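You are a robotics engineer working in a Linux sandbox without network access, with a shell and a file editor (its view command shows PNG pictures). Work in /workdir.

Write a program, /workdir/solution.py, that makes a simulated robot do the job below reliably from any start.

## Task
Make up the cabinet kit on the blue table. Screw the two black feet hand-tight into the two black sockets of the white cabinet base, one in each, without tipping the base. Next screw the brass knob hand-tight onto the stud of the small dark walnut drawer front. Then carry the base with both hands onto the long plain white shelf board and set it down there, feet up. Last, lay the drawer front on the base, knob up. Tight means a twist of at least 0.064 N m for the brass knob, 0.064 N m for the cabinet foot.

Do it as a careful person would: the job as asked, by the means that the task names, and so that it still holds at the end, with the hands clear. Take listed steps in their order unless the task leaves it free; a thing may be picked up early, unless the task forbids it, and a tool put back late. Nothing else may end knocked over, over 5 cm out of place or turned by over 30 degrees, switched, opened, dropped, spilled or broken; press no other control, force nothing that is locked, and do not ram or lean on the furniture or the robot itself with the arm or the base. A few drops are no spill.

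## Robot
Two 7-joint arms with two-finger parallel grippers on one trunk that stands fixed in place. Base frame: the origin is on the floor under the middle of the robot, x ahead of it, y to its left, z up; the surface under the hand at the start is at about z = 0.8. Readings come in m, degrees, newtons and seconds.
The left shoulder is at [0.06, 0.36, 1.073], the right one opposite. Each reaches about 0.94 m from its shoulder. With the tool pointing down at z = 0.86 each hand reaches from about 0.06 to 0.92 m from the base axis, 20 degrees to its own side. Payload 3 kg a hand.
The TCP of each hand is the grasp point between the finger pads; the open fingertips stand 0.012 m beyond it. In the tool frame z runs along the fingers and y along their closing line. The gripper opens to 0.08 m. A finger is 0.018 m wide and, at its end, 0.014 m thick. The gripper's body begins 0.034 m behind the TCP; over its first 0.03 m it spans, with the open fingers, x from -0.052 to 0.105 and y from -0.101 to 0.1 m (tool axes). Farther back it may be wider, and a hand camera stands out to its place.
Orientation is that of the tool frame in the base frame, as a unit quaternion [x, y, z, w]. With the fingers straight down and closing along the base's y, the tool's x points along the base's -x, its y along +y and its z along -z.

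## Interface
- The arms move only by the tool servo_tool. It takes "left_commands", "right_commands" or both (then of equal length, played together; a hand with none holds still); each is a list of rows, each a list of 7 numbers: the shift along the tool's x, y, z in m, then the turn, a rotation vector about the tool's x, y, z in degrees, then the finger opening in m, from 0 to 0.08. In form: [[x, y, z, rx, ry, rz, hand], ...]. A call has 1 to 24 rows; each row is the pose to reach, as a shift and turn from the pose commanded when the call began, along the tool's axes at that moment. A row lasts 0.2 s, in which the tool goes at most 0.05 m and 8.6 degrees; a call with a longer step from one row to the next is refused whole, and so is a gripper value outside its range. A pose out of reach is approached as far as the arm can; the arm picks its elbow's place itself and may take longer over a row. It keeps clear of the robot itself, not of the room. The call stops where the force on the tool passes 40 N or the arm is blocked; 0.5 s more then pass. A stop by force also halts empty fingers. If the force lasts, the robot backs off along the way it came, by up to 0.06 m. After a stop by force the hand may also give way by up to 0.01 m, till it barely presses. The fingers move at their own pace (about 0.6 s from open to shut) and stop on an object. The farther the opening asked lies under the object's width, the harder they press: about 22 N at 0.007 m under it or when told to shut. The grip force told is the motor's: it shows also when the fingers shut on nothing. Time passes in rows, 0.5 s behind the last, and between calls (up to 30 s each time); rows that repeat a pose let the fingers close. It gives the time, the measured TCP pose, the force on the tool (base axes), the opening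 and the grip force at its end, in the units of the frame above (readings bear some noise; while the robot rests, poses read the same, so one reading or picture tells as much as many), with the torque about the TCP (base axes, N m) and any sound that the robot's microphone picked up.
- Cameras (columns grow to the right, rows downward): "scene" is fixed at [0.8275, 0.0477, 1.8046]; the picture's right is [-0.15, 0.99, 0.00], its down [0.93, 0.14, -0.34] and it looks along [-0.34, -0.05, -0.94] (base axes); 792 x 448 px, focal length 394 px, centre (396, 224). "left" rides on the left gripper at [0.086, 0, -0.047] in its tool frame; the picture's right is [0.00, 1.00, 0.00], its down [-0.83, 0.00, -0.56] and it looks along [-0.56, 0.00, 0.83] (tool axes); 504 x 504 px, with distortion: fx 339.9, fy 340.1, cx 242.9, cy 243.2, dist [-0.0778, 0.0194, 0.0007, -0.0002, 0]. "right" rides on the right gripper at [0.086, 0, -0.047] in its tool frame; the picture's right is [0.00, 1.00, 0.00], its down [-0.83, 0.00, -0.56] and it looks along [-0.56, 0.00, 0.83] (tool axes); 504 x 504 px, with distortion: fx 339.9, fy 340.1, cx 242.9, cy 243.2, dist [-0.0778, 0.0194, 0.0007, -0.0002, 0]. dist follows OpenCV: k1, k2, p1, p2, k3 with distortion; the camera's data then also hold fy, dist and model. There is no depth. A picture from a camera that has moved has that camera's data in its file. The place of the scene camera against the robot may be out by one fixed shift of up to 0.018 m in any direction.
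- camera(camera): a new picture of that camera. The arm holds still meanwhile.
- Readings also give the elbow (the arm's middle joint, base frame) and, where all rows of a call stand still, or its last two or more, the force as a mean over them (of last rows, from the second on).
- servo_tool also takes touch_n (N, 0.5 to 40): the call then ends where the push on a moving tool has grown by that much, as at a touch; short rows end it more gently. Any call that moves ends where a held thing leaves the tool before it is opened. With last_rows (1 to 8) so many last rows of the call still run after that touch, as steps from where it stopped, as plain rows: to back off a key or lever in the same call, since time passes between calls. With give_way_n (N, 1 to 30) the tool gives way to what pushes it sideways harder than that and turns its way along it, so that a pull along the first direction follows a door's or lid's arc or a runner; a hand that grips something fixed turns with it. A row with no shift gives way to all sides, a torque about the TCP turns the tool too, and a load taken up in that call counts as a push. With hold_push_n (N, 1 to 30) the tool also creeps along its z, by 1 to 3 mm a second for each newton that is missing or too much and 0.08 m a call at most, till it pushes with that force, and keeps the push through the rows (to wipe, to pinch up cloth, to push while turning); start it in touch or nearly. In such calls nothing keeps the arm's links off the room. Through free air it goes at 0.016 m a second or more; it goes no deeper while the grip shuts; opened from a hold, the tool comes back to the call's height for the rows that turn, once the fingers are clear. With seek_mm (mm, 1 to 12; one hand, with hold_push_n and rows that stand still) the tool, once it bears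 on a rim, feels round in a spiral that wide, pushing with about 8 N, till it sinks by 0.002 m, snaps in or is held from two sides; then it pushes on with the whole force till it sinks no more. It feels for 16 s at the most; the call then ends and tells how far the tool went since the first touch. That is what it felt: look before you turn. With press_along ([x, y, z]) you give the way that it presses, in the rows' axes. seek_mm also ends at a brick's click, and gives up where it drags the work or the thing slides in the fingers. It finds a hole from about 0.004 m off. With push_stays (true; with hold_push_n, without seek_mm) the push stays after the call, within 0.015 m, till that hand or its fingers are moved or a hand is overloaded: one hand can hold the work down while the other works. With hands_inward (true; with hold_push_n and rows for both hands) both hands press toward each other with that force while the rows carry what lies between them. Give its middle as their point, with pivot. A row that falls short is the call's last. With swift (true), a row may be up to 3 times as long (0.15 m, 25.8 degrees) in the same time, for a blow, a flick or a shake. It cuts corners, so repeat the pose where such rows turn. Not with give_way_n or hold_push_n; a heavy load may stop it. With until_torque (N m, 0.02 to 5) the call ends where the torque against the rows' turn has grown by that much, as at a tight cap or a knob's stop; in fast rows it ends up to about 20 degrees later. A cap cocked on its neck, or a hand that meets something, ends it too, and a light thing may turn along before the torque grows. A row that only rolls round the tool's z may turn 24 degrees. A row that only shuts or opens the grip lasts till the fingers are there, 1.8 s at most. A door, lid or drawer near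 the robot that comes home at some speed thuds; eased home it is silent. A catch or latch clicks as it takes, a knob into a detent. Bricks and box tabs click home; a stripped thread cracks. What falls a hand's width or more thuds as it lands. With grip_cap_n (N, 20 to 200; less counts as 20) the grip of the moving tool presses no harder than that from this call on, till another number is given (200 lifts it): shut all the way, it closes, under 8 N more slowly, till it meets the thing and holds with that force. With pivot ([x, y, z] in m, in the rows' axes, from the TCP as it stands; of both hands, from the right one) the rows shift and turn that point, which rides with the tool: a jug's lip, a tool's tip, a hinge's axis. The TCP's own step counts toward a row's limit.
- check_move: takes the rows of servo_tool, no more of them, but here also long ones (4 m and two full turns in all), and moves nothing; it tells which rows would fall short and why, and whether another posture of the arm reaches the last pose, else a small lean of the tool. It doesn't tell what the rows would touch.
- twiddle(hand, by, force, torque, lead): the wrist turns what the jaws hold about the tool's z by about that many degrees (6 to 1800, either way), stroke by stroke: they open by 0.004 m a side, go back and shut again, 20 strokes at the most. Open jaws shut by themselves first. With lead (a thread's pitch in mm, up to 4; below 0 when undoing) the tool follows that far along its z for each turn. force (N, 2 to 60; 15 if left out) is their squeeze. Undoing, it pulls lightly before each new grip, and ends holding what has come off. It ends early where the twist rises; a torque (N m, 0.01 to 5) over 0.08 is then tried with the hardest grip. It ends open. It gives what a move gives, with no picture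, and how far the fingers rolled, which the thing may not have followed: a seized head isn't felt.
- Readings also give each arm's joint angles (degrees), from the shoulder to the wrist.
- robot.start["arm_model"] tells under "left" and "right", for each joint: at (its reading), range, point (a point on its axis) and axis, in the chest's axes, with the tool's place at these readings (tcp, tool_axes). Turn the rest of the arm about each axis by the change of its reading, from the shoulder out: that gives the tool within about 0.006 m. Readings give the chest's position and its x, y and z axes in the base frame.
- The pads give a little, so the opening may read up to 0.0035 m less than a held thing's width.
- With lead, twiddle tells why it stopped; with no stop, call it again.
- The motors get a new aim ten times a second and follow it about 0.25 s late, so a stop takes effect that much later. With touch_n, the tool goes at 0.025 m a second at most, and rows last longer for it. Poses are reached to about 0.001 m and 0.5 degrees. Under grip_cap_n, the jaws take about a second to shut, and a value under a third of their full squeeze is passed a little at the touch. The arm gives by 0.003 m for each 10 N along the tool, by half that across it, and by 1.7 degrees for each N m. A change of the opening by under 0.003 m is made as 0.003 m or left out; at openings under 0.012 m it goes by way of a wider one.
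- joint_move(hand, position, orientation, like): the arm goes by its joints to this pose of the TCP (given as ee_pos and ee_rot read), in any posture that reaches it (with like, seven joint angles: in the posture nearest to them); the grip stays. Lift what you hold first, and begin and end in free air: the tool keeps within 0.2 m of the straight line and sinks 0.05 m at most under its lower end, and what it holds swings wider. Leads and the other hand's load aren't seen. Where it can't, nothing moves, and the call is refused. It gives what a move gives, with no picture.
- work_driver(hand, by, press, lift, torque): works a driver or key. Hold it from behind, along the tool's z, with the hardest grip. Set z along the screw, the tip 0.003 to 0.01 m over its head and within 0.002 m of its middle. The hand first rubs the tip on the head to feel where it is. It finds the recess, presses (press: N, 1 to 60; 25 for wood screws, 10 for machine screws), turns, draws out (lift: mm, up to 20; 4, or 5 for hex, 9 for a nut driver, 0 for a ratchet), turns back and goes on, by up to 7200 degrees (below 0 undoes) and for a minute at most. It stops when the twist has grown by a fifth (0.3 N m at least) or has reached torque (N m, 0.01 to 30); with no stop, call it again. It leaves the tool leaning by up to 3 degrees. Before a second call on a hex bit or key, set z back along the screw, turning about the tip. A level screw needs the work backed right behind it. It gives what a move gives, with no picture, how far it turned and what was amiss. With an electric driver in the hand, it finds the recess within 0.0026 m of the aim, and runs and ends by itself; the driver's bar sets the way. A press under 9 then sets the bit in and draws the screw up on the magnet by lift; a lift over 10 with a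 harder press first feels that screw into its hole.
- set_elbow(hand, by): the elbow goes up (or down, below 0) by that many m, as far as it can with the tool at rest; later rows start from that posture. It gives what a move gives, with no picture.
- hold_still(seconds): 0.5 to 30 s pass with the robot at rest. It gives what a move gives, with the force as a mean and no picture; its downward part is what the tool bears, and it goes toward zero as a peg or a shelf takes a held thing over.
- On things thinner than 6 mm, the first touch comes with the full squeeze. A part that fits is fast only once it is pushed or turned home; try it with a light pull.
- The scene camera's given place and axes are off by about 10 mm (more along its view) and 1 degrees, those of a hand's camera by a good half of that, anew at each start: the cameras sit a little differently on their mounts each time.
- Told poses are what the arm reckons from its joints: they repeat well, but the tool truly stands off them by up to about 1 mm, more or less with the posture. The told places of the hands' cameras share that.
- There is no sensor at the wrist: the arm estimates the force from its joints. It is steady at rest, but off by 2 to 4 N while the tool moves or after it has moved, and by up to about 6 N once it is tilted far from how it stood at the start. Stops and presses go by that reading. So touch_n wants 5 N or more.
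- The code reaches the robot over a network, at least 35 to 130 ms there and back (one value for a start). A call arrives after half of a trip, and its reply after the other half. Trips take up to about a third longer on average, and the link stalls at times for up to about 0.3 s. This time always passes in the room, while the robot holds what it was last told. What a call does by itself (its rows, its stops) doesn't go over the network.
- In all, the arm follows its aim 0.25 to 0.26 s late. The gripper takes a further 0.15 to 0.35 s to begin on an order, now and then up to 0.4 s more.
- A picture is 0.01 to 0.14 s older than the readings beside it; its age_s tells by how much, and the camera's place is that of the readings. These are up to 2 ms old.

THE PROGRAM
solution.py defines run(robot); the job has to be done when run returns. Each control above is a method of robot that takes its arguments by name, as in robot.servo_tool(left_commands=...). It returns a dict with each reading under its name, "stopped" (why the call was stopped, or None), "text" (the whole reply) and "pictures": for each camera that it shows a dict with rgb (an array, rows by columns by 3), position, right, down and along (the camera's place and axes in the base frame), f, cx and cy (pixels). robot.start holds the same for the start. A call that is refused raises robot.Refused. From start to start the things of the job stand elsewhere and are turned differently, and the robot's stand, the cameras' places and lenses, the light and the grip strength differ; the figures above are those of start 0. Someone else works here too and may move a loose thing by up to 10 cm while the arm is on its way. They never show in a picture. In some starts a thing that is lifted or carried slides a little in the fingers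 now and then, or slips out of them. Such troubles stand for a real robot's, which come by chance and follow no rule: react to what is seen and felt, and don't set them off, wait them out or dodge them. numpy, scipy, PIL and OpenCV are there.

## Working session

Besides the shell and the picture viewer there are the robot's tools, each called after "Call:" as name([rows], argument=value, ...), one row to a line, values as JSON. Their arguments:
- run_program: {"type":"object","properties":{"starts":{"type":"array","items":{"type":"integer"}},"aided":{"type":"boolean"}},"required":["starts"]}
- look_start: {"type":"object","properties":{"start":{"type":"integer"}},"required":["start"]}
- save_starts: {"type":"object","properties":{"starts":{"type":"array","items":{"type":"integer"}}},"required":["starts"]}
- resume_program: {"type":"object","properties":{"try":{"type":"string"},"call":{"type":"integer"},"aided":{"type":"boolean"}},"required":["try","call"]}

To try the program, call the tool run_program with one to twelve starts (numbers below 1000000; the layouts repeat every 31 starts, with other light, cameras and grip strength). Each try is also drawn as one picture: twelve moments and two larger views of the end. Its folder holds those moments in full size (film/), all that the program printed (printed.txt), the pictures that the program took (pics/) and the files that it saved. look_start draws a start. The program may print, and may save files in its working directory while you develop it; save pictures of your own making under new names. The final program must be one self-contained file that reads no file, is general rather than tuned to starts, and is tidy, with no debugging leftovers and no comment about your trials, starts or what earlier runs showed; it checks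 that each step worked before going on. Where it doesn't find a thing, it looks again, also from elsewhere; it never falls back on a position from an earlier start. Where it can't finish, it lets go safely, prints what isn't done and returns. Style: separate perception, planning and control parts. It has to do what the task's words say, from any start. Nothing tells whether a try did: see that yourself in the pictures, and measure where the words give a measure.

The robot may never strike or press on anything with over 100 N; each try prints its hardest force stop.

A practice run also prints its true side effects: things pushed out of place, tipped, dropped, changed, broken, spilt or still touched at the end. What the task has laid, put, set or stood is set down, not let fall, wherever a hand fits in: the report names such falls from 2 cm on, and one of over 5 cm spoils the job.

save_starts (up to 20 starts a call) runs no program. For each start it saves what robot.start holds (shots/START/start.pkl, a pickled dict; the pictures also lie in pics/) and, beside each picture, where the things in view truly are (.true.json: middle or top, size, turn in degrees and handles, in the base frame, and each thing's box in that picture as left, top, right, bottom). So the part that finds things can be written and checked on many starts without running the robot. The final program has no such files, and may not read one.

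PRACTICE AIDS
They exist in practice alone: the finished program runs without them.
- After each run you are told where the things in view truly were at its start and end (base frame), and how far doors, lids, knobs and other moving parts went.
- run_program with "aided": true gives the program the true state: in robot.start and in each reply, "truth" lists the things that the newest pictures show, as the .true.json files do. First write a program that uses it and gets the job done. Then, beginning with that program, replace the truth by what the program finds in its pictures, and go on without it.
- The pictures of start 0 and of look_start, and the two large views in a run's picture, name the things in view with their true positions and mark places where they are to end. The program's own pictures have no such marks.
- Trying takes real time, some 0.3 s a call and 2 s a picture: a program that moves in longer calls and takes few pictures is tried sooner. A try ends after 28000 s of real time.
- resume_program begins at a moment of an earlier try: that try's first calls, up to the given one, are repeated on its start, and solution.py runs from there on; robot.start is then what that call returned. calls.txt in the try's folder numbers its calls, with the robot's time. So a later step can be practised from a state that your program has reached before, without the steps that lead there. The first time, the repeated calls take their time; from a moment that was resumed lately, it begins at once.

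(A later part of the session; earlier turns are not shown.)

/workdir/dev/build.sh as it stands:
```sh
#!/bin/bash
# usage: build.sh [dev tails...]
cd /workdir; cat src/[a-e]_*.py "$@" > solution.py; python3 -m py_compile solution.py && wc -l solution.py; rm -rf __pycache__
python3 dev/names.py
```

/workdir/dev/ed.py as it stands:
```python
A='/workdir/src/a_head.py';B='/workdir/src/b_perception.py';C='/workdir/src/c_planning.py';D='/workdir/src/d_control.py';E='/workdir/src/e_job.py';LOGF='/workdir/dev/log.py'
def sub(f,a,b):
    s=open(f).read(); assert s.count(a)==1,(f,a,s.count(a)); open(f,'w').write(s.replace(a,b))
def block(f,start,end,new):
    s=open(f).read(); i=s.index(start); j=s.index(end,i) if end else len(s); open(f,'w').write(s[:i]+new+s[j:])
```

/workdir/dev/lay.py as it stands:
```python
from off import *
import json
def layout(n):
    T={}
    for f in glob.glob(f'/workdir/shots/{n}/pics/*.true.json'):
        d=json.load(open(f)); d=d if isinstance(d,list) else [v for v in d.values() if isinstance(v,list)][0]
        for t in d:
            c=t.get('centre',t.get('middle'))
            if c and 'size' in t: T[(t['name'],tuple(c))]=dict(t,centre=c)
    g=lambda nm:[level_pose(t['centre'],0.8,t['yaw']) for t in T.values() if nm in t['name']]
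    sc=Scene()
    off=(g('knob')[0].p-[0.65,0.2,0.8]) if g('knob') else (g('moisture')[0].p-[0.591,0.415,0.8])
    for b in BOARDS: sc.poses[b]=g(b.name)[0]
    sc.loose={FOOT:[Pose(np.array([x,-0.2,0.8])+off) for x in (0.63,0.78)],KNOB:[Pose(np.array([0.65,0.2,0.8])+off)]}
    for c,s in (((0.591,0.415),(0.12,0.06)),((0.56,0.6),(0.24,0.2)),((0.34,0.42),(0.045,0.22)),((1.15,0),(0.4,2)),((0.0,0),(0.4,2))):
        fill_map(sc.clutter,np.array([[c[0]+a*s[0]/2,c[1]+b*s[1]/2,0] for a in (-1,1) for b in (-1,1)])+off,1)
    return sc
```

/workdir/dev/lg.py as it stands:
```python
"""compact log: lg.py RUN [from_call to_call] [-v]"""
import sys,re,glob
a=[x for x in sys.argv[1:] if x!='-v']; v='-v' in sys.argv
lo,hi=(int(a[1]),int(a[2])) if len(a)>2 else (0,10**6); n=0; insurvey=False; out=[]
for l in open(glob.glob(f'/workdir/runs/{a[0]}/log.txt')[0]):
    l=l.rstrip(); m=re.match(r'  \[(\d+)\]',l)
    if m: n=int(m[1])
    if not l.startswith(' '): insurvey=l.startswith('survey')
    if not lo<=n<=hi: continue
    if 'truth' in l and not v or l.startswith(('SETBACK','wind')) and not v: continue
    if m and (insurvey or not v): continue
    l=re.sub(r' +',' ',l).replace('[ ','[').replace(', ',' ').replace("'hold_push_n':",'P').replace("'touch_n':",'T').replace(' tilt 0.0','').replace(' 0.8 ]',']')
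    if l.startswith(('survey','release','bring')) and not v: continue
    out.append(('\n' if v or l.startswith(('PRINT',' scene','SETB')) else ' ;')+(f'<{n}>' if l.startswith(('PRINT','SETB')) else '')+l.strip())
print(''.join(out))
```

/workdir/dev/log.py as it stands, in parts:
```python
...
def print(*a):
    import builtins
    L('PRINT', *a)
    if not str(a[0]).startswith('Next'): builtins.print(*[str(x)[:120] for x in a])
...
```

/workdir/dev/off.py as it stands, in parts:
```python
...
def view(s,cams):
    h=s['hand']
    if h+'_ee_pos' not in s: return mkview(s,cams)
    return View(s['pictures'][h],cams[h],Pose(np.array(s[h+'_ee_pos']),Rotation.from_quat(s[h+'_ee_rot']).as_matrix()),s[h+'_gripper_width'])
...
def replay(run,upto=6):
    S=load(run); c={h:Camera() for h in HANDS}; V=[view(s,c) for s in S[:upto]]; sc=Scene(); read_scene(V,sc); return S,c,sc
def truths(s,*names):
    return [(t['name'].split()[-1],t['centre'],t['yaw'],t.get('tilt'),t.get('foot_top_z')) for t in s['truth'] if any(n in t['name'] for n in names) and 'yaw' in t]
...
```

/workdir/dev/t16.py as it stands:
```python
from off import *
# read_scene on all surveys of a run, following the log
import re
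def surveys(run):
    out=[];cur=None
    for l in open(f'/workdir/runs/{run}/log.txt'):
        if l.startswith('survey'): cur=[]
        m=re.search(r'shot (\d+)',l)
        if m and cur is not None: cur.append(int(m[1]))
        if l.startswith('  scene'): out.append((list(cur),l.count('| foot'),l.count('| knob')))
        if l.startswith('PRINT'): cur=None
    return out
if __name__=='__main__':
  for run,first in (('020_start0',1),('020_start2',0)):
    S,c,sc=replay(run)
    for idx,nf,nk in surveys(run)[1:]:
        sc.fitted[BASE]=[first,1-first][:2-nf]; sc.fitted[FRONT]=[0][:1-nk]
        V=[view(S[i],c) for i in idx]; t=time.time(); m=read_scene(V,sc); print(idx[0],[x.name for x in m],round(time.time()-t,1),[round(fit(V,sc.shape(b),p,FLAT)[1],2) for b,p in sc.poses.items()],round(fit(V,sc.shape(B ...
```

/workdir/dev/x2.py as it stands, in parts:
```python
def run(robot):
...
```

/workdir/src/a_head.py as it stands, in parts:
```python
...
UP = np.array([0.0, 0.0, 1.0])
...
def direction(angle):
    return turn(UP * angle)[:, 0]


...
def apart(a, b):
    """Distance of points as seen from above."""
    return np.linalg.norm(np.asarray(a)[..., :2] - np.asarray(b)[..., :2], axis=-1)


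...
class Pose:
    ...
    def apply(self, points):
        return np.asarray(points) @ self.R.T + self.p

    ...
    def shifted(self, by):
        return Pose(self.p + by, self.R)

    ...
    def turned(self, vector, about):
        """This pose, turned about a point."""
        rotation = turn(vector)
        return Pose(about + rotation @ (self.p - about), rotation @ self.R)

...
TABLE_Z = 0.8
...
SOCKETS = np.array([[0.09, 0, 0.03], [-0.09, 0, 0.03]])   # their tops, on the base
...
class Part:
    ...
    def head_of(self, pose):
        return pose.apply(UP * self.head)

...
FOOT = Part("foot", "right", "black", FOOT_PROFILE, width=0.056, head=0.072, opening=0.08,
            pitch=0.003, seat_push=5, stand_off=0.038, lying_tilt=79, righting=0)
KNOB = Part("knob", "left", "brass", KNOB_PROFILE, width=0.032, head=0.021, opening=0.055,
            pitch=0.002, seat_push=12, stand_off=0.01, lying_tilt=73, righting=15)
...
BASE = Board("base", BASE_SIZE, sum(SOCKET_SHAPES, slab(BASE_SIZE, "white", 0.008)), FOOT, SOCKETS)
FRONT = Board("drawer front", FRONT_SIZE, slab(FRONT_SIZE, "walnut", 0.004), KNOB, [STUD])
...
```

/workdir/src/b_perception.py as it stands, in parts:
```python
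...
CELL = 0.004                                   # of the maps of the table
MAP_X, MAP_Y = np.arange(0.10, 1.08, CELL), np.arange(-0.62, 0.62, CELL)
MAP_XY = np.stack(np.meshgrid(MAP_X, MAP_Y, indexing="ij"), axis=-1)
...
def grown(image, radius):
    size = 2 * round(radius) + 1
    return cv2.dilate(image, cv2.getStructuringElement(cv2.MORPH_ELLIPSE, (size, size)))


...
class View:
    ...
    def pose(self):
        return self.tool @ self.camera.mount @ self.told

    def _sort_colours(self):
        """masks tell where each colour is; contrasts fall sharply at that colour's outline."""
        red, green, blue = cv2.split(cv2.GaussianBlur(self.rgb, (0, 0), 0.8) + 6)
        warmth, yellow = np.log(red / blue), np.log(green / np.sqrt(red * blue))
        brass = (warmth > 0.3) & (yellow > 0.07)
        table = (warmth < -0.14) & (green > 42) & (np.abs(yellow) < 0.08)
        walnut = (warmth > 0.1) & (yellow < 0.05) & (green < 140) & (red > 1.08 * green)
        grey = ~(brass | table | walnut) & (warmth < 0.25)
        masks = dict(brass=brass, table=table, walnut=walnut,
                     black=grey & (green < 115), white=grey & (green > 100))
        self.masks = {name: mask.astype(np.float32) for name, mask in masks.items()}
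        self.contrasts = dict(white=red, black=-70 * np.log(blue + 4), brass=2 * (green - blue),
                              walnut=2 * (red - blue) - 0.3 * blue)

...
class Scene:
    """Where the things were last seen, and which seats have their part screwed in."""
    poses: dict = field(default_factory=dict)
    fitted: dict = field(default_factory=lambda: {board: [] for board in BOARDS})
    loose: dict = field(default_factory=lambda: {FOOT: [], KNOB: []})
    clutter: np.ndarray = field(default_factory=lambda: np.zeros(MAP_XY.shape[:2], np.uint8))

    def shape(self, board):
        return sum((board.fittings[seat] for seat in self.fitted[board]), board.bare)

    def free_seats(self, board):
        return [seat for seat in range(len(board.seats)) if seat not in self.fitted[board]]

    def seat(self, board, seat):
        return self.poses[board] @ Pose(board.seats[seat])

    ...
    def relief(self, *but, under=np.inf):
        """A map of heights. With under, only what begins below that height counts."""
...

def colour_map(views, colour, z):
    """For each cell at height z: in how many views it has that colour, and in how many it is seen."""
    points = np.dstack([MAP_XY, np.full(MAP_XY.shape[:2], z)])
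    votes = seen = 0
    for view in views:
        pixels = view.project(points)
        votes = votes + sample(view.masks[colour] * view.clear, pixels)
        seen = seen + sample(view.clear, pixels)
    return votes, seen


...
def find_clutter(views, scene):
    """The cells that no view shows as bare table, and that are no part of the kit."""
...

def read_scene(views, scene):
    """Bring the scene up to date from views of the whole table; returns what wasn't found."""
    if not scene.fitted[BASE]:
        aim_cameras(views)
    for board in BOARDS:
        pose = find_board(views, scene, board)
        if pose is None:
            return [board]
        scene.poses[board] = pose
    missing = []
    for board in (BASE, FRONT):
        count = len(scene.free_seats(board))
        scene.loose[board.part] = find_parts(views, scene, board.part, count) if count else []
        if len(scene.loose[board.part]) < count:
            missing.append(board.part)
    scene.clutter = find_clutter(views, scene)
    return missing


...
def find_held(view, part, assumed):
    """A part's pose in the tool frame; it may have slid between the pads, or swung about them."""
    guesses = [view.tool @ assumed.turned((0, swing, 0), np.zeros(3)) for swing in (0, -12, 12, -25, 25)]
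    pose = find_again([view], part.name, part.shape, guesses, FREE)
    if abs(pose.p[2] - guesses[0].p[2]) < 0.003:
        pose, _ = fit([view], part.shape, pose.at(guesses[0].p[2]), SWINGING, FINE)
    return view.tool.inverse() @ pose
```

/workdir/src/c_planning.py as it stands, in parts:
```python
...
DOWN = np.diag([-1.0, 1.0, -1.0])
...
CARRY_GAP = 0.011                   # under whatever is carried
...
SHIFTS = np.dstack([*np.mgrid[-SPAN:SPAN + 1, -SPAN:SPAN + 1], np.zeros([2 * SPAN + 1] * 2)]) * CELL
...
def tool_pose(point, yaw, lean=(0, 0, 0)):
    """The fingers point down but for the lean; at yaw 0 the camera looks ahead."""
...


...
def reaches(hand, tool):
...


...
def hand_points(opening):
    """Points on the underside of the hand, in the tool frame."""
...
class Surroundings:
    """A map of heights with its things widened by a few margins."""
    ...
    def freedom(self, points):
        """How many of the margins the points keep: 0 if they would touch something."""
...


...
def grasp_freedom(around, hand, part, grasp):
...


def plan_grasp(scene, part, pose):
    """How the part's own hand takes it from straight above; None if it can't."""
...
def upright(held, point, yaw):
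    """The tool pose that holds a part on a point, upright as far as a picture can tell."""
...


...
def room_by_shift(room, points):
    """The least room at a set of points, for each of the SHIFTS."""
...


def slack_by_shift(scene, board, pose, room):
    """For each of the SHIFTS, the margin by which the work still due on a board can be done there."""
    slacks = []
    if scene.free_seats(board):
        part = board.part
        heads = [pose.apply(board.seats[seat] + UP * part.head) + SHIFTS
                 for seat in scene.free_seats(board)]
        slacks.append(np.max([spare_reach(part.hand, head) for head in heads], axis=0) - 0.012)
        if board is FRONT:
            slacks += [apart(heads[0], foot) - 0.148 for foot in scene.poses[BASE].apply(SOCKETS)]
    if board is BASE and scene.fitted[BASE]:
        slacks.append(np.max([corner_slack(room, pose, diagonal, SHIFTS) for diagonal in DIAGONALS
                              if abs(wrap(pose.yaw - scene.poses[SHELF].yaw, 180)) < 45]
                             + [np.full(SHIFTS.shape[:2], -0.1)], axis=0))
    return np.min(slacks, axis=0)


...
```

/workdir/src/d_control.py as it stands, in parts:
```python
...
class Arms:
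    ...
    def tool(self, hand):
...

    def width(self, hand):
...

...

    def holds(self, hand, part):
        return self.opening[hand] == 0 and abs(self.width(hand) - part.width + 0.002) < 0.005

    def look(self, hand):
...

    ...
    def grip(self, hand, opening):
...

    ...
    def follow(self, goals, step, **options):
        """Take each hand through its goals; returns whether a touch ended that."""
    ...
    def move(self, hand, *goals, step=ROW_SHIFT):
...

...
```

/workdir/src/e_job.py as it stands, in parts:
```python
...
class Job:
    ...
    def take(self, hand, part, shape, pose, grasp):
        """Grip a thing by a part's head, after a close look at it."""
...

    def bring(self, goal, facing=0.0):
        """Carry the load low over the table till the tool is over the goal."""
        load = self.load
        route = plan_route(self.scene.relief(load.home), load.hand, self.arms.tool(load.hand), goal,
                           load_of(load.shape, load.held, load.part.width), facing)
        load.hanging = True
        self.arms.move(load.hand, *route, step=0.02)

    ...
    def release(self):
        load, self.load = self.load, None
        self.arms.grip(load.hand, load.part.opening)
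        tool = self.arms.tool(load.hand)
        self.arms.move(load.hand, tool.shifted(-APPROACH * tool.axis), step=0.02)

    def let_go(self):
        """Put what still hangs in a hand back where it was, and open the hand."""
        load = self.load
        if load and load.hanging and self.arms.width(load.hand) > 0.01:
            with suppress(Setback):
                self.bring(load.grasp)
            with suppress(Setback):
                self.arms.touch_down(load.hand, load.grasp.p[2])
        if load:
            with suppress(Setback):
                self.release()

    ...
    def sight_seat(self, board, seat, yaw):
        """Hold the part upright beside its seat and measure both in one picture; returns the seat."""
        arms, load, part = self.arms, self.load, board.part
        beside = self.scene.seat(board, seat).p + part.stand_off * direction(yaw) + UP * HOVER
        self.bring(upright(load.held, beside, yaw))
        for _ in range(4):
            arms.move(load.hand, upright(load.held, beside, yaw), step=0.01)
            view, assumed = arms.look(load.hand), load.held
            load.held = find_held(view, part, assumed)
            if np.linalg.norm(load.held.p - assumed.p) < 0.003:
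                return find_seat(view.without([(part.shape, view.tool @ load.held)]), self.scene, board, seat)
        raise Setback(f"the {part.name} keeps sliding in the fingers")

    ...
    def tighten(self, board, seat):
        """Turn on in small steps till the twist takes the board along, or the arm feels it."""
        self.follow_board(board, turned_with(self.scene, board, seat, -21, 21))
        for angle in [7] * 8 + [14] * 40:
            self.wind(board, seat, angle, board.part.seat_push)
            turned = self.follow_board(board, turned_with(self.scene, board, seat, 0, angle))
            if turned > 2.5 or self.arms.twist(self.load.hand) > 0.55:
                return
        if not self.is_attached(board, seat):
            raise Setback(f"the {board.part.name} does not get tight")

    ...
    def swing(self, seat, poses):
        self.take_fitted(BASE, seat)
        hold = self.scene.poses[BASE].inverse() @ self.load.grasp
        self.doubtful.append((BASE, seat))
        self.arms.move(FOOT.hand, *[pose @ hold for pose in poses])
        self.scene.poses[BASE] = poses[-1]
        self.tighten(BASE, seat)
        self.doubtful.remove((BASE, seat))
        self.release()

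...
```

```bash
cd /workdir/dev && python3 - <<'E'
from lay import *
for n in range(31):
    sc=layout(n); f=sc.poses[FRONT]; s=sc.loose[KNOB][0].p[1]+0.1205
    d=np.sort(f.apply(np.array(list(product((-.08,.08),(-.045,.045),[0]))))[:,1]-s)*1000
    if np.abs(d).min()<14: print(n,d.round(),round(f.yaw),'PAIR' if (np.abs(d)<20).sum()>1 else '')
E
python3 lg.py 023_start44 104 116 -v | cut -c1-190
```

```text
0 [-100.  -86.  -11.    3.] 175 PAIR
1 [-73. -29.  14.  58.] -164 
4 [-133.  -95.   12.   50.] 65 
5 [-88. -79.   2.  11.] 177 PAIR
6 [-136.  -82.   -9.   45.] 53 
9 [-144. -106.    1.   39.] -65 
11 [-120.  -56.   -9.   55.] -136 
12 [-109.  -92.  -19.   -2.] -174 PAIR
13 [-164.  -98.  -57.    9.] 138 
14 [-91. -77.  -2.  12.] -175 PAIR
18 [-160. -142.   -3.   15.] 101 PAIR
23 [-93. -71.  -4.  18.] 172 PAIR
27 [-96. -65.  -8.  23.] 11 

[104] t 227.8 1 l [0.7892 0.2017 0.8524] roll 144/149 lean 0.3 F [1.0 -2.1 3.9] Tz 0.16 w 0.0305
[105] shot 38 left
again knob 0.57 dz -7.4
held [3. -0. 7.2] tilt 22.8 err [-0. -2.1 4.6] 1
truth knob [0.789 0.208 0.841] 99.0 24
[106] t 229.4 4 l [0.7901 0.2149 0.8575] roll 137/134 lean 23.2 F [1.5 -2.7 0.8] Tz 0.1 w 0.0305
truth knob [0.79 0.209 0.841] 99.0 24
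[107] shot 39 left
again knob 0.83 dz -4.3
held [-1.3 -0.2 4.3] tilt 24.4 err [-1.6 -8.3 7.6] 24
truth knob [0.79 0.204 0.845] 98.0 0
[108] t 231.0 4 l [0.79 0.2039 0.8628] roll 144/150 lean 0.5 F [1.0 -0.3 0.9] Tz 0.18 w 0.0305
truth knob [0.79 0.203 0.845] 98.0 0
[109] shot 40 left
again knob 0.93 dz 0.9
held [0.1 0.3 -0. ] tilt 0.8 err [-0.3 -0.3 -0.3] 0
AGAIN FAILED drawer front 0.0 [0. 0. 0.]
<109>SETBACK in mate the drawer front is not where it was
<109>SETBACK in fit_part the drawer front is not where it was
<109>PRINT Setback: the drawer front is not where it was
let_go
bring
truth knob [0.649 0.147 0.826] 81.0 1
[110] t 234.7 13 l [0.6487 0.1479 0.8446] roll 135/145 lean 0.3 F [-0.3 0.6 3.2] Tz 0.17 w 0.0305
truth knob [0.649 0.148 0.815] 81.0 0
[111] t 237.1 16 {T 6} l [0.649 0.148 0.8328] roll 135/145 lean 0.3 F [1.0 0.0 3.0] Tz 0.2 w 0.0305 TOUCH
touch 11.8
release
truth knob [0.649 0.148 0.814] 81.0 0
[112] t 238.1 1 l [0.649 0.1479 0.8328] roll 135/145 lean 0.3 F [1.0 -0.1 3.1] Tz 0.19 w 0.0555
[113] t 239.3 3 l [0.6484 0.1492 0.8875] roll 135/143 lean 0.3 F [0.6 0.1 2.5] Tz 0.12 w 0.0555
survey
```

```bash
cd /workdir/dev && python3 - <<'E'
from ed import *
sub(B,'''    guesses = [view.tool @ assumed.turned((0, swing, 0), np.zeros(3)) for swing in (0, -12, 12, -25, 25)]
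''','''    guesses = [view.tool @ assumed.turned((0, swing, 0), np.zeros(3)).shifted(UP * slide)
               for slide, swing in product((0, 0.006, 0.012), (0, -12, 12, -25, 25))]
''')
sub(B,'''    clutter: np.ndarray = field(default_factory=lambda: np.zeros(MAP_XY.shape[:2], np.uint8))
''','''    clutter: np.ndarray = field(default_factory=lambda: np.zeros(MAP_XY.shape[:2], np.uint8))
    from_joint: np.ndarray = field(default_factory=lambda: np.ones(MAP_XY.shape[:2]))
''')
sub(B,'''def colour_map(views, colour, z):
    """For each cell at height z: in how many views it has that colour, and in how many it is seen."""
''','''def colour_map(views, colour, z):
    """For each cell at height z: in how many views it has that colour, and in how many it is seen."""
''')
sub(B,'''        masks = dict(brass=brass, table=table, walnut=walnut,
''','''        groove = cv2.morphologyEx(np.log(blue), cv2.MORPH_BLACKHAT, np.ones((7, 7), np.uint8))
        masks = dict(brass=brass, table=table, walnut=walnut, groove=grown(groove, 1) > 0.12,
''')
sub(B,'''def read_scene(views, scene):''','''def find_joint(views, scene):
    """Each cell's distance from the straight groove in which two table tops meet."""
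    votes, seen = colour_map(views, "groove", TABLE_Z)
    groove = (votes > 0.4 * seen) & (grown(scene.relief(), 4) < TABLE_Z + 0.001)
    lines = cv2.HoughLines(groove.astype(np.uint8), 1, np.radians(0.5), round(0.2 / CELL))
    if lines is None:
        return scene.from_joint
    (offset, angle), (rows, columns) = lines.reshape(-1, 2)[0], np.indices(groove.shape)
    return CELL * np.abs(columns * np.cos(angle) + rows * np.sin(angle) - offset)


def read_scene(views, scene):''')
sub(B,'''    scene.clutter = find_clutter(views, scene)
''','''    scene.clutter = find_clutter(views, scene)
    scene.from_joint = find_joint(views, scene)
''')
sub(C,'''            slacks += [apart(heads[0], foot) - 0.148 for foot in scene.poses[BASE].apply(SOCKETS)]
''','''            slacks += [apart(heads[0], foot) - 0.148 for foot in scene.poses[BASE].apply(SOCKETS)]
            slacks.append(joint_slack(scene, board, pose))
''')
sub(C,'''def slack_by_shift(''','''def joint_slack(scene, board, pose):
    """For each of the SHIFTS, how well a board's edges keep off the table's joint, where they catch."""
    corners = pose.apply(np.array(list(product((-0.5, 0.5), (-0.5, 0.5), [0]))) * board.size)
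    distances = np.sort([room_by_shift(scene.from_joint, [corner]) for corner in corners], axis=0)
    return 2 * (distances[1] - 0.021)


def slack_by_shift(''')
sub(E,"        self.arms.move(FOOT.hand, *[pose @ hold for pose in poses])\n","        self.arms.follow({FOOT.hand: [pose @ hold for pose in poses]}, 0.01)\n")
sub(E,"seat, -21, 21))","seat, -28, 21))")
E
cat > t19.py <<'E'
from t16 import *
import sys
from multiprocessing import Pool
def f(run):
    S,c,sc=replay(run); k=sc.loose[KNOB][0].p[1]
    j=[round((MAP_Y[sc.from_joint[i].argmin()]-k)*1000) for i in (40,180)]
    return run[4:],j
if __name__=='__main__':
    print(*Pool(4).map(f,[p.split('/')[-1] for p in sorted(glob.glob('/workdir/runs/02[123]*'))]))
E
nproc; python3 t19.py; python3 - <<'E'
from off import *
S,c,sc=replay('023_start44'); v=view(S[38],c); t=time.time(); h=find_held(v,KNOB,Pose(np.array([0,0,0.021]),DOWN)); print(h.p,(v.tool@h).tilt,time.time()-t)
print(truths(S[37],'front'),truths(S[38],'front'),truths(S[41],'front'))
E
```

```text
2
('start0', [117, 125]) ('start2', [119, 119]) ('start30', [120, 120]) ('start5', [122, 122]) ('start32', [120, 120]) ('start34', [120, 120]) ('start35', [118, 118]) ('start37', [123, 123]) ('start38', [118, 118]) ('start39', [120, 120]) ('start40', [120, 120]) ('start41', [118, 118]) ('start42', [119, 119]) ('start43', [123, 123]) ('start44', [123, 123]) ('start45', [119, 119]) ('start46', [118, 118]) ('start47', [120, 120]) ('start48', [120, 120]) ('start49', [122, 122]) ('start50', [120, 120]) ('start51', [122, 122])
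[0.0024 0.     0.0323] 1.5954640714713053 0.34543681144714355
[('front', [0.789, 0.193, 0.809], 138.0, 0, [0.8, 0.818])] [('front', [0.845, 0.22, 0.809], 124.0, 0, [0.8, 0.818])] [('front', [0.845, 0.22, 0.809], 124.0, 0, [0.8, 0.818])]
```

```bash
cd /workdir/dev && python3 lg.py 023_start44 101 104 -v | cut -c1-150; python3 lg.py 023_start44 13 17 -v | cut -c1-150; python3 lg.py 023_start48 168 172 -v | cut -c1-150;  python3 lg.py 023_start49 205 208 -v | cut -c1-150
```

```text
[101] t 221.7 11 {T 10} l [0.6492 0.1479 0.8218] roll 135/145 lean 0.3 F [0.5 -0.6 1.1] Tz 0.14 w 0.055
truth knob [0.65 0.15 0.815] 90.0 0
[102] t 223.6 1 l [0.6492 0.1481 0.8216] roll 135/145 lean 0.3 F [0.4 -0.7 1.0] Tz 0.14 w 0.0307
mate drawer front 0
bring
truth knob [0.789 0.201 0.832] 98.0 1
truth front [0.845 0.22 0.809] 124.0 0
[103] t 226.9 13 l [0.7891 0.2017 0.8497] roll 144/150 lean 0.2 F [0.4 -2.1 4.2] Tz 0.22 w 0.0305
truth knob [0.789 0.201 0.834] 98.0 1
[104] t 227.8 1 l [0.7892 0.2017 0.8524] roll 144/149 lean 0.3 F [1.0 -2.1 3.9] Tz 0.16 w 0.0305

[13] t 30.5 1 r [0.629 -0.2494 0.8716] roll 145/136 lean 0.2 F [-0.7 -0.4 0.9] Tz -0.02 w 0.056
mate base 1
bring
truth foot [0.579 -0.078 0.87] 115.0 3
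[14] t 34.4 16 r [0.5796 -0.0756 0.9125] roll 146/136 lean 0.2 F [1.3 2.3 -0.9] Tz -0.05 w 0.0548
truth foot [0.579 -0.078 0.872] 114.0 3
[15] t 35.2 1 r [0.5803 -0.0749 0.9144] roll 146/136 lean 0.3 F [1.6 1.7 -2.1] Tz 0.02 w 0.0548
[16] shot 7 right
again foot 1.0 dz -11.4
held [-3.3 2.8 11.4] tilt 3.0 err [0.9 -1. 0.4] 3
truth foot [0.581 -0.075 0.883] 114.0 0
[17] t 36.4 2 r [0.5832 -0.0741 0.9264] roll 146/139 lean 2.9 F [0.7 1.3 -1.3] Tz -0.21 w 0.0548

[168] t 343.3 12 {T 10} l [0.7337 0.1802 0.8384] roll 85/93 lean 0.1 F [0.6 -0.5 0.9] Tz 0.01 w 0.055
truth front [0.734 0.181 0.809] 79.0 0
truth knob [0.734 0.181 0.832] -79.0 0
[169] t 344.9 1 l [0.7337 0.1802 0.8384] roll 85/93 lean 0.3 F [0.1 -1.3 0.4] Tz -0.09 w 0.0308
set_down
bring 1.3470818181728674
truth front [0.739 0.172 0.809] 81.0 0
truth knob [0.739 0.172 0.832] -78.0 0
[170] t 346.6 24 l [0.6974 0.1476 0.8497] roll 80/89 lean 0.2 F [-0.1 -0.7 0.5] Tz 0.07 w 0.0 stopped in row 5 (left hand): the held thing left the to
<170>SETBACK in bring stopped in row 5 (left hand): the held thing left the tool; the commanded pose is now the measured one
<170>SETBACK in set_down stopped in row 5 (left hand): the held thing left the tool; the commanded pose is now the measured one
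<170>SETBACK in lay_front stopped in row 5 (left hand): the held thing left the tool; the commanded pose is now the measured one
<170>PRINT Setback: stopped in row 5 (left hand): the held thing left the tool; the commanded pose is now the measured one
let_go
release
[171] t 348.0 1 l [0.6975 0.1472 0.8499] roll 80/89 lean 0.1 F [-0.1 -0.4 0.5] Tz 0.08 w 0.0546
[172] t 349.2 3 l [0.6974 0.1474 0.9046] roll 80/88 lean 0.1 F [0.8 -0.2 -1.1] Tz 0.04 w 0.0546
survey

[205] t 424.3 12 {T 10} l [0.8049 0.195 0.8375] roll 105/110 lean 0.2 F [1.1 0.0 -0.5] Tz 0.15 w 0.0547
truth front [0.805 0.195 0.809] 93.0 0
truth knob [0.805 0.195 0.832] -92.0 0
[206] t 426.0 1 l [0.8049 0.1951 0.8376] roll 105/110 lean 0.2 F [1.0 -0.1 -0.5] Tz 0.19 w 0.0306
set_down
bring 1.5511348929453277
truth front [0.808 0.199 0.809] 91.0 0
truth knob [0.808 0.199 0.833] -94.0 0
[207] t 427.5 24 l [0.7735 0.1694 0.8497] roll 107/113 lean 0.3 F [1.0 -1.0 0.6] Tz 0.02 w 0.0 stopped in row 5 (left hand): the held thing left the t
<207>SETBACK in bring stopped in row 5 (left hand): the held thing left the tool; the commanded pose is now the measured one
<207>SETBACK in set_down stopped in row 5 (left hand): the held thing left the tool; the commanded pose is now the measured one
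<207>SETBACK in lay_front stopped in row 5 (left hand): the held thing left the tool; the commanded pose is now the measured one
<207>PRINT Setback: stopped in row 5 (left hand): the held thing left the tool; the commanded pose is now the measured one
let_go
release
[208] t 428.7 1 l [0.7735 0.1695 0.8495] roll 107/113 lean 0.2 F [0.9 -0.7 0.5] Tz 0.07 w 0.0547
```

```bash
cd /workdir/dev && python3 - <<'E'
from ed import *
sub(E,'''        self.bring(upright(load.held, beside, yaw))
''','''        self.lift()
        self.bring(upright(load.held, beside, yaw))
''')
sub(E,'''    def bring(self, goal, facing=0.0):''','''    def lift(self):
        """Lift a loose part just clear, and see that it has come along."""
        arms, load = self.arms, self.load
        load.hanging = True
        arms.move(load.hand, arms.tool(load.hand).shifted(UP * CARRY_GAP), step=0.006)
        load.held = find_held(arms.look(load.hand), load.part, load.held)

    def bring(self, goal, facing=0.0):''')
sub(E,'''        self.arms.grip(load.hand, load.part.opening)
        tool = self.arms.tool(load.hand)
''','''        if not self.arms.is_shut(load.hand):
            self.arms.grip(load.hand, load.part.opening)
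        tool = self.arms.tool(load.hand)
''')
sub(E,"self.arms.width(load.hand) > 0.01:","not self.arms.is_shut(load.hand):")
sub(D,'''    def holds(self, hand, part):''','''    def is_shut(self, hand):
        return self.width(hand) < 0.01

    def holds(self, hand, part):''')
E
cat > topple.py <<'E'
MAX_ROUNDS = 11
_survey = Job.survey
def survey(self):
    _survey(self)
    if getattr(self, 'toppled', 0): return
    self.toppled = 1
    rng = np.random.default_rng(int(self.scene.poses[FRONT].yaw * 1000) % 100000)
    for part, pose, lean in ((FOOT, self.scene.loose[FOOT][0], 25), (KNOB, self.scene.loose[KNOB][0], 50)):
        grasp = plan_grasp(self.scene, part, pose)
        around = Surroundings(self.scene.relief(pose))
        while True:
            way = rng.uniform(0, 360); sign = rng.choice([0, 180])
            grasp = tool_pose(part.head_of(pose), way + sign, -lean / 2 * direction(way + 90))
            edge = pose.p + direction(way) * part.profile[0][0]
            goal = grasp.turned(lean * direction(way + 90), edge).shifted(UP * 0.003)
            if reaches(part.hand, goal) and grasp_freedom(around, part.hand, part, grasp) and around.freedom(goal.apply(hand_points(part.opening))): break
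        self.take(part.hand, part, part.shape, pose, grasp)
        self.arms.move(part.hand, grasp.shifted(UP * 0.008), goal.shifted(UP * 0.005), goal)
        self.release()
    _survey(self)
Job.survey = survey
def carry_base(self): raise SystemExit
Job.carry_base = carry_base
_run2 = run
def run(robot):
    with suppress(SystemExit): _run2(robot)
E
./build.sh dev/log.py dev/topple.py; python3 t11.py | grep -o "^[0-9]* \|drag [^k]*\|False\|NOLAY" | tr -d '\n'
```

```text
1852 solution.py
undefined set() unused {'__matmul__', '__post_init__', '__init__'} long []
0 1 2 drag 1.0 [-0.052  0.   ] ('left', 12, 45) True 3 4 5 drag 1.4 [-0.064  0.024] ('left', 12, 45) True 6 drag 1.3 [-0.06   0.024] ('left', 12, 45) True 7 8 9 10 11 drag 0.7 [-0.036  0.004] ('left', 12, 45) True 12 drag 0.9 [-0.028  0.036] ('left', 12, 45) True 13 14 15 16 17 18 19 20 21 22 23 24 25 26 drag 1.1 [-0.056  0.   ] ('left', 12, 45) True 27 28 29 30 
```

Call:
run_program(starts=[52,53,54,55], aided=true)

```text
start 52: the program ran to its end; ended at 339 s after 159 calls; force stops 0; side effects: front knob tipped; cabinet foot tipped; foot panel was dragged, not carried; picture: runs/028_start52/film.png
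truly, at the start (base frame, m): upturned cabinet base middle [0.754, -0.096, 0.815], turned 1.0 degrees; walnut drawer front middle [0.819, 0.209, 0.809], turned -49.0 degrees; white cabinet shelf middle [0.4, -0.05, 0.808], turned 90.0 degrees; cabinet foot middle [0.68, -0.25, 0.839], turned 90.0 degrees; brass knob middle [0.7, 0.15, 0.814], turned 90.0 degrees; meter power button middle [0.67, 0.365, 0.836], slid to -0.0 (shut 0.0, open 0.003); moisture meter middle [0.641, 0.365, 0.814], turned 90.0 degrees; cabinet foot middle [0.83, -0.25, 0.839], turned 90.0 degrees; cordless driver battery middle [0.688, 0.52, 0.83], turned 90.0 degrees; nail batten middle [0.39, 0.37, 0.819], turned 92.0 degrees; cordless driver middle [0.58, 0.537, 0.83], turned 90.0 degrees
truly, at the end (base frame, m): upturned cabinet base middle [0.748, -0.057, 0.815], turned -66.0 degrees; walnut drawer front middle [0.819, 0.209, 0.809], turned -49.0 degrees; white cabinet shelf middle [0.4, -0.05, 0.808], turned 90.0 degrees; first nail middle [0.392, 0.31, 0.854], slid to 0.0 (shut 0.0, open 0.02); nail batten middle [0.39, 0.37, 0.819], turned 92.0 degrees; cordless driver middle [0.58, 0.537, 0.83], turned 90.0 degrees; meter power button middle [0.67, 0.365, 0.836], slid to -0.0 (shut 0.0, open 0.003); driver trigger middle [0.57, 0.555, 0.83], slid to -0.0 (shut 0.0, open 0.008); moisture meter middle [0.641, 0.365, 0.814], turned 90.0 degrees; rubber mallet middle [0.305, 0.56, 0.829], turned -90.0 degrees; cordless driver battery middle [0.688, 0.52, 0.83], turned 90.0 degrees; driver chuck middle [0.525, 0.628, 0.83], turned to -0.0 degrees (shut 0.0, open 360.0); brass knob middle [0.678, 0.15, 0.815], turned 57.0 degrees; table fence middle [0.585, -0.761, 0.82], slid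 to 0.0 (shut 0.0, open 0.42); cabinet foot middle [0.587, -0.118, 0.822], turned 16.0 degrees
truly, parts that move: meter power button slides from 0 (shut) to 3 (open) mm: -0 at the start, -0 to -0 on the way, -0 at the end; first nail slides from 0 (shut) to 20 (open) mm: 0 at the start, 0 to 0 on the way, 0 at the end; second nail slides from 0 (shut) to 20 (open) mm: 0 at the start, 0 to 0 on the way, 0 at the end; driver chuck turns from 0 (shut) to 360 (open) degrees: -0 at the start, -0 to -0 on the way, -0 at the end; third castor fork turns from 0 (shut) to 360 (open) degrees: 0 at the start, 0 to 0 on the way, 0 at the end; third castor wheel turns from 0 (shut) to 360 (open) degrees: -0 at the start, -0 to -0 on the way, -0 at the end; driver direction slider slides from 0 (shut) to 20 (open) mm: 10 at the start, 10 to 10 on the way, 10 at the end; driver trigger slides from 0 (shut) to 8 (open) mm: -0 at the start, -0 to -0 on the way, -0 at the end
Setback: there is no way to take the foot
Setback: there is no way to take the foot
Setback: there is no way to take the foot
Setback: there is no way to take the foot
Setback: there is no way to take the foot
Setback: there is no way to take the foot
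Setback: there is no way to take the foot
Setback: there is no way to take the foot
Setback: there is no way to take the foot
Not done: screw in a foot of the base; screw in a knob of the drawer front; carry the base onto the shelf; lay the drawe

start 53: the program ran to its end; ended at 459 s after 222 calls; force stops 0; side effects: front knob tipped; picture: runs/028_start53/film.png
truly, at the start (base frame, m): upturned cabinet base middle [0.743, -0.044, 0.815], turned -6.0 degrees; walnut drawer front middle [0.802, 0.227, 0.809], turned 69.0 degrees; white cabinet shelf middle [0.4, -0.05, 0.808], turned 90.0 degrees; cabinet foot middle [0.68, -0.25, 0.839], turned 90.0 degrees; meter power button middle [0.67, 0.365, 0.836], slid to -0.0 (shut 0.0, open 0.003); moisture meter middle [0.641, 0.365, 0.814], turned 90.0 degrees; brass knob middle [0.7, 0.15, 0.814], turned 90.0 degrees; nail batten middle [0.39, 0.37, 0.819], turned 92.0 degrees; driver direction slider middle [0.561, 0.516, 0.853], slid to 0.01 (shut 0.0, open 0.02); cordless driver middle [0.58, 0.537, 0.83], turned 90.0 degrees; cabinet foot middle [0.83, -0.25, 0.839], turned 90.0 degrees; cordless driver battery middle [0.688, 0.52, 0.83], turned 90.0 degrees; driver trigger middle [0.57, 0.555, 0.83], slid to -0.0 (shut 0.0, open 0.008); rubber mallet middle [0.305, 0.56, 0.829], turned -90.0 degrees
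truly, at the end (base frame, m): upturned cabinet base middle [0.719, -0.044, 0.815], turned -99.0 degrees; walnut drawer front middle [0.807, 0.256, 0.809], turned 73.0 degrees; white cabinet shelf middle [0.4, -0.05, 0.808], turned 90.0 degrees; driver direction slider middle [0.561, 0.516, 0.853], slid to 0.01 (shut 0.0, open 0.02); first nail middle [0.392, 0.31, 0.854], slid to 0.0 (shut 0.0, open 0.02); nail batten middle [0.39, 0.37, 0.819], turned 92.0 degrees; cordless driver middle [0.58, 0.537, 0.83], turned 90.0 degrees; meter power button middle [0.67, 0.365, 0.836], slid to -0.0 (shut 0.0, open 0.003); driver trigger middle [0.57, 0.555, 0.83], slid to -0.0 (shut 0.0, open 0.008); moisture meter middle [0.641, 0.365, 0.814], turned 90.0 degrees; rubber mallet middle [0.305, 0.56, 0.829], turned -90.0 degrees; cordless driver battery middle [0.688, 0.52, 0.83], turned 90.0 degrees; driver chuck middle [0.525, 0.628, 0.83], turned to -0.0 degrees (shut 0.0, open 360.0); brass knob middle [0.682, 0.161, 0.814], turned 66.0 degrees; fence lock lever middle [0.563, -0.765, 0.852], turned to -0.0 degrees (shut 0.0, open 70.0); cabinet foot middle [0.705, -0.133, 0.869], turned -63.0 degrees
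truly, parts that move: meter power button slides from 0 (shut) to 3 (open) mm: -0 at the start, -0 to -0 on the way, -0 at the end; driver direction slider slides from 0 (shut) to 20 (open) mm: 10 at the start, 10 to 10 on the way, 10 at the end; driver trigger slides from 0 (shut) to 8 (open) mm: -0 at the start, -0 to -0 on the way, -0 at the end; first nail slides from 0 (shut) to 20 (open) mm: 0 at the start, 0 to 0 on the way, 0 at the end; second nail slides from 0 (shut) to 20 (open) mm: 0 at the start, 0 to 0 on the way, 0 at the end; driver chuck turns from 0 (shut) to 360 (open) degrees: -0 at the start, -0 to -0 on the way, -0 at the end; third castor fork turns from 0 (shut) to 360 (open) degrees: 0 at the start, 0 to 0 on the way, 0 at the end; fence lock lever turns from 0 (shut) to 70 (open) degrees: -0 at the start, -0 to -0 on the way, -0 at the end
Setback: stopped in row 17 (left hand): the arm was blocked (hand on something outside); the commanded pose is now the m
Setback: there is no way to take the knob
Setback: there is no way to take the knob
Setback: there is no way to take the knob
Setback: there is no way to take the knob
Setback: there is no way to take the knob
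Not done: screw in a knob of the drawer front; carry the base onto the shelf; lay the drawer front on the base.

start 54: the program ran to its end; ended at 458 s after 215 calls; force stops 0; side effects: none; picture: runs/028_start54/film.png
truly, at the start (base frame, m): upturned cabinet base middle [0.75, -0.05, 0.815], turned 180.0 degrees; walnut drawer front middle [0.817, 0.233, 0.809], turned 172.0 degrees; white cabinet shelf middle [0.4, -0.05, 0.808], turned 90.0 degrees; cabinet foot middle [0.68, -0.25, 0.839], turned 90.0 degrees; brass knob middle [0.7, 0.15, 0.814], turned 90.0 degrees; meter power button middle [0.67, 0.365, 0.836], slid to -0.0 (shut 0.0, open 0.003); moisture meter middle [0.641, 0.365, 0.814], turned 90.0 degrees; cabinet foot middle [0.83, -0.25, 0.839], turned 90.0 degrees; nail batten middle [0.39, 0.37, 0.819], turned 92.0 degrees; driver direction slider middle [0.561, 0.516, 0.853], slid to 0.01 (shut 0.0, open 0.02); cordless driver middle [0.58, 0.537, 0.83], turned 90.0 degrees; cordless driver battery middle [0.688, 0.52, 0.83], turned 90.0 degrees
truly, at the end (base frame, m): upturned cabinet base middle [0.77, -0.042, 0.815], turned 107.0 degrees; walnut drawer front middle [0.802, 0.257, 0.809], turned 166.0 degrees; white cabinet shelf middle [0.4, -0.05, 0.808], turned 90.0 degrees; cabinet foot middle [0.796, -0.128, 0.869], turned -106.0 degrees; brass knob middle [0.802, 0.257, 0.832], turned -99.0 degrees; meter power button middle [0.67, 0.365, 0.836], slid to -0.0 (shut 0.0, open 0.003); cabinet foot middle [0.743, 0.044, 0.869], turned -144.0 degrees; moisture meter middle [0.641, 0.365, 0.814], turned 90.0 degrees; first nail middle [0.392, 0.31, 0.854], slid to 0.0 (shut 0.0, open 0.02); driver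 direction slider middle [0.561, 0.516, 0.853], slid to 0.01 (shut 0.0, open 0.02); cordless driver battery middle [0.688, 0.52, 0.83], turned 90.0 degrees; cordless driver middle [0.58, 0.537, 0.83], turned 90.0 degrees
truly, parts that move: meter power button slides from 0 (shut) to 3 (open) mm: -0 at the start, -0 to -0 on the way, -0 at the end; driver direction slider slides from 0 (shut) to 20 (open) mm: 10 at the start, 10 to 10 on the way, 10 at the end; first nail slides from 0 (shut) to 20 (open) mm: 0 at the start, 0 to 0 on the way, 0 at the end; second nail slides from 0 (shut) to 20 (open) mm: 0 at the start, 0 to 0 on the way, 0 at the end; driver trigger slides from 0 (shut) to 8 (open) mm: -0 at the start, -0 to -0 on the way, -0 at the end; driver chuck turns from 0 (shut) to 360 (open) degrees: -0 at the start, -0 to -0 on the way, -0 at the end; third castor fork turns from 0 (shut) to 360 (open) degrees: 0 at the start, 0 to 0 on the way, 0 at the end; fence lock lever turns from 0 (shut) to 70 (open) degrees: -0 at the start, -0 to -0 on the way, -0 at the end

start 55: the program ran to its end; ended at 362 s after 179 calls; force stops 0; side effects: none; picture: runs/028_start55/film.png
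truly, at the start (base frame, m): upturned cabinet base middle [0.754, -0.076, 0.815], turned 173.0 degrees; walnut drawer front middle [0.819, 0.237, 0.809], turned -40.0 degrees; white cabinet shelf middle [0.4, -0.05, 0.808], turned 90.0 degrees; cabinet foot middle [0.68, -0.25, 0.839], turned 90.0 degrees; brass knob middle [0.7, 0.15, 0.814], turned 90.0 degrees; meter power button middle [0.67, 0.365, 0.836], slid to -0.0 (shut 0.0, open 0.003); moisture meter middle [0.641, 0.365, 0.814], turned 90.0 degrees; cabinet foot middle [0.83, -0.25, 0.839], turned 90.0 degrees; nail batten middle [0.39, 0.37, 0.819], turned 92.0 degrees; driver direction slider middle [0.561, 0.516, 0.853], slid to 0.01 (shut 0.0, open 0.02); cordless driver middle [0.58, 0.537, 0.83], turned 90.0 degrees; cordless driver battery middle [0.688, 0.52, 0.83], turned 90.0 degrees
truly, at the end (base frame, m): upturned cabinet base middle [0.752, -0.063, 0.815], turned 107.0 degrees; walnut drawer front middle [0.74, 0.207, 0.809], turned -50.0 degrees; white cabinet shelf middle [0.4, -0.05, 0.808], turned 90.0 degrees; cabinet foot middle [0.778, -0.149, 0.869], turned -65.0 degrees; brass knob middle [0.74, 0.207, 0.832], turned -65.0 degrees; meter power button middle [0.67, 0.365, 0.836], slid to -0.0 (shut 0.0, open 0.003); cabinet foot middle [0.726, 0.024, 0.869], turned -139.0 degrees; moisture meter middle [0.641, 0.365, 0.814], turned 90.0 degrees; first nail middle [0.392, 0.31, 0.854], slid to 0.0 (shut 0.0, open 0.02); cordless driver battery middle [0.688, 0.52, 0.83], turned 90.0 degrees; cordless driver middle [0.58, 0.537, 0.83], turned 90.0 degrees
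truly, parts that move: meter power button slides from 0 (shut) to 3 (open) mm: -0 at the start, -0 to -0 on the way, -0 at the end; driver direction slider slides from 0 (shut) to 20 (open) mm: 10 at the start, 10 to 10 on the way, 10 at the end; first nail slides from 0 (shut) to 20 (open) mm: 0 at the start, 0 to 0 on the way, 0 at the end; second nail slides from 0 (shut) to 20 (open) mm: 0 at the start, 0 to 0 on the way, 0 at the end; driver trigger slides from 0 (shut) to 8 (open) mm: -0 at the start, -0 to -0 on the way, -0 at the end; driver chuck turns from 0 (shut) to 360 (open) degrees: -0 at the start, -0 to -0 on the way, -0 at the end; fence lock lever turns from 0 (shut) to 70 (open) degrees: -0 at the start, -0 to -0 on the way, -0 at the end; table fence slides from 0 (shut) to 420 (open) mm: 0 at the start, 0 to 0 on the way, 0 at the end
Setback: a hand met something on its way
```

```bash
cd /workdir/dev && python3 st.py 028
```

```text
028_start52 t4.2 -0 0! SWING -4 4! STAND <86 Setback: there is no way to take the foot> STAND <95 Setback: there is no way to take the foot> STAND <104 Setback: there is no way to take the foot> STAND <113 Setback: there is no way to take the foot> STAND <122 Setback: there is no way to take the foot> STAND <131 Setback: there is no way to take the foot> STAND <140 Setback: there is no way to take the foot> STAND <149 Setback: there is no way to take the foot> STAND <158 Setback: there is no way to take the foot> <159 Not done: screw in a foot of the base; screw in a knob of the drawer front; carry the base onto> | min foot 0.5 base 0.73 like 0.63  
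028_start53 t5.7 IS_AT -1 True 0 0 0 -0 5 SWING -5 6! STAND t0.3 t4.3 1 0 5 DRAG t0.3 STAND <172 Setback: stopped in row 17 (left hand): the arm was blocked (hand on something outside); the co> t-0.1 STAND <185 Setback: there is no way to take the knob> STAND <194 Setback: there is no way to take the knob> STAND <203 Setback: there is no way to take the knob> STAND <212 Setback: there is no way to take the knob> STAND <221 Setback: there is no way to take the knob> <222 Not done: screw in a knob of the drawer front; carry the base onto the shelf; lay the drawer fr> | min foot 0.6 base 0.74 like 0.74  
028_start54 t5.0 -0 0 6 SWING -5 5 STAND t0.9 t4.2 0 0 7 DRAG t1.9 STAND t-1.8 t3.5 2 0 4 | min foot 0.58 knob 0.68 like 0.74  
028_start55 <19 Setback: a hand met something on its way> t4.6 -0 0 5 SWING -4 4 STAND t-0.2 t4.8 0 0 7 held[0.3,0.3,0.0]/1.3 t3.2 3 0 1 5 | min foot 0.58 knob 0.63 like 0.78  
```

```bash
cd /workdir/dev && cat > dr.py <<'E'
import sys,re,glob,numpy as np
for f in sorted(sum((glob.glob(f'/workdir/runs/{a}*/log.txt') for a in sys.argv[1:]),[])):
    o=[]
    for n,z in (('base',0.819),('front',0.812)):
        P=np.array([eval(m[1])+[float(m[2])] for l in open(f) if (m:=re.match(r'      truth '+n+r' (\[.*\]) (\S+)',l))])
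        Q=P[P[:,2]<z]; o+=[n,round(np.linalg.norm(np.diff(Q[:,:2],axis=0),axis=1).sum()*1000),round(np.linalg.norm(Q[-1,:2]-Q[0,:2])*1000)]
    print(f.split('/')[-2],*o,end=' | ')
E
python3 dr.py 021 022 023 028; echo; grep "truth base\|truth foot" ../runs/028_start52/log.txt | awk '{$1=$1};1' | cut -c7- | tr '\n' ';' | cut -c1-2200; grep -l "dragged" ../runs/*/*.txt
```

```text
021_start0 base 61 31 front 10 3 | 021_start2 base 76 43 front 60 49 | 021_start30 base 95 42 front 12 4 | 021_start5 base 55 19 front 81 63 | 022_start32 base 81 42 front 10 0 | 022_start34 base 99 28 front 9 3 | 022_start35 base 44 9 front 6 3 | 022_start37 base 98 43 front 89 78 | 022_start38 base 54 10 front 8 1 | 022_start39 base 61 4 front 12 1 | 022_start40 base 55 15 front 9 2 | 022_start41 base 53 5 front 7 4 | 023_start42 base 82 44 front 60 45 | 023_start43 base 105 50 front 6 1 | 023_start44 base 76 46 front 113 45 | 023_start45 base 49 13 front 13 2 | 023_start46 base 62 12 front 8 2 | 023_start47 base 60 39 front 9 1 | 023_start48 base 61 9 front 16 13 | 023_start49 base 104 48 front 37 5 | 023_start50 base 48 5 front 8 3 | 023_start51 base 76 33 front 9 3 | 028_start52 base 52 39 front 0 0 | 028_start53 base 79 24 front 146 29 | 028_start54 base 148 22 front 38 28 | 028_start55 base 49 13 front 96 85 | 
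foot [0.68, -0.25, 0.839] 90.0 0;base [0.754, -0.096, 0.815] 1.0 0;foot [0.83, -0.25, 0.839] 90.0 0;foot [0.669, -0.236, 0.846] 87.0 25;foot [0.652, -0.216, 0.831] 68.0 63;foot [0.83, -0.25, 0.839] 91.0 0;foot [0.829, -0.25, 0.85] 91.0 0;foot [0.633, -0.118, 0.88] 105.0 0;foot [0.631, -0.119, 0.883] 106.0 1;foot [0.63, -0.119, 0.883] 106.0 0;foot [0.665, -0.097, 0.882] 106.0 0;foot [0.665, -0.098, 0.873] 106.0 0;base [0.755, -0.096, 0.815] 1.0 0;foot [0.665, -0.098, 0.872] -37.0 0;foot [0.664, -0.098, 0.871] 180.0 0;foot [0.651, -0.217, 0.831] 68.0 63;base [0.754, -0.097, 0.815] 1.0 0;foot [0.664, -0.098, 0.871] 179.0 0;foot [0.664, -0.099, 0.871] 179.0 0;foot [0.664, -0.099, 0.87] 88.0 0;foot [0.665, -0.099, 0.87] -4.0 0;foot [0.652, -0.217, 0.831] 68.0 63;base [0.755, -0.097, 0.815] 1.0 0;foot [0.665, -0.099, 0.869] -68.0 0;foot [0.665, -0.099, 0.869] -74.0 0;foot [0.711, 0.024, 0.869] -136.0 0;foot [0.587, -0.118, 0.822] 16.0 79;base [0.754, -0.055, 0.815] -61.0 0;foot [0.711, 0.025, 0.869] -141.0 0;base [0.748, -0.057, 0.815] -66.0 0;
../runs/009_start1/printed.txt
```

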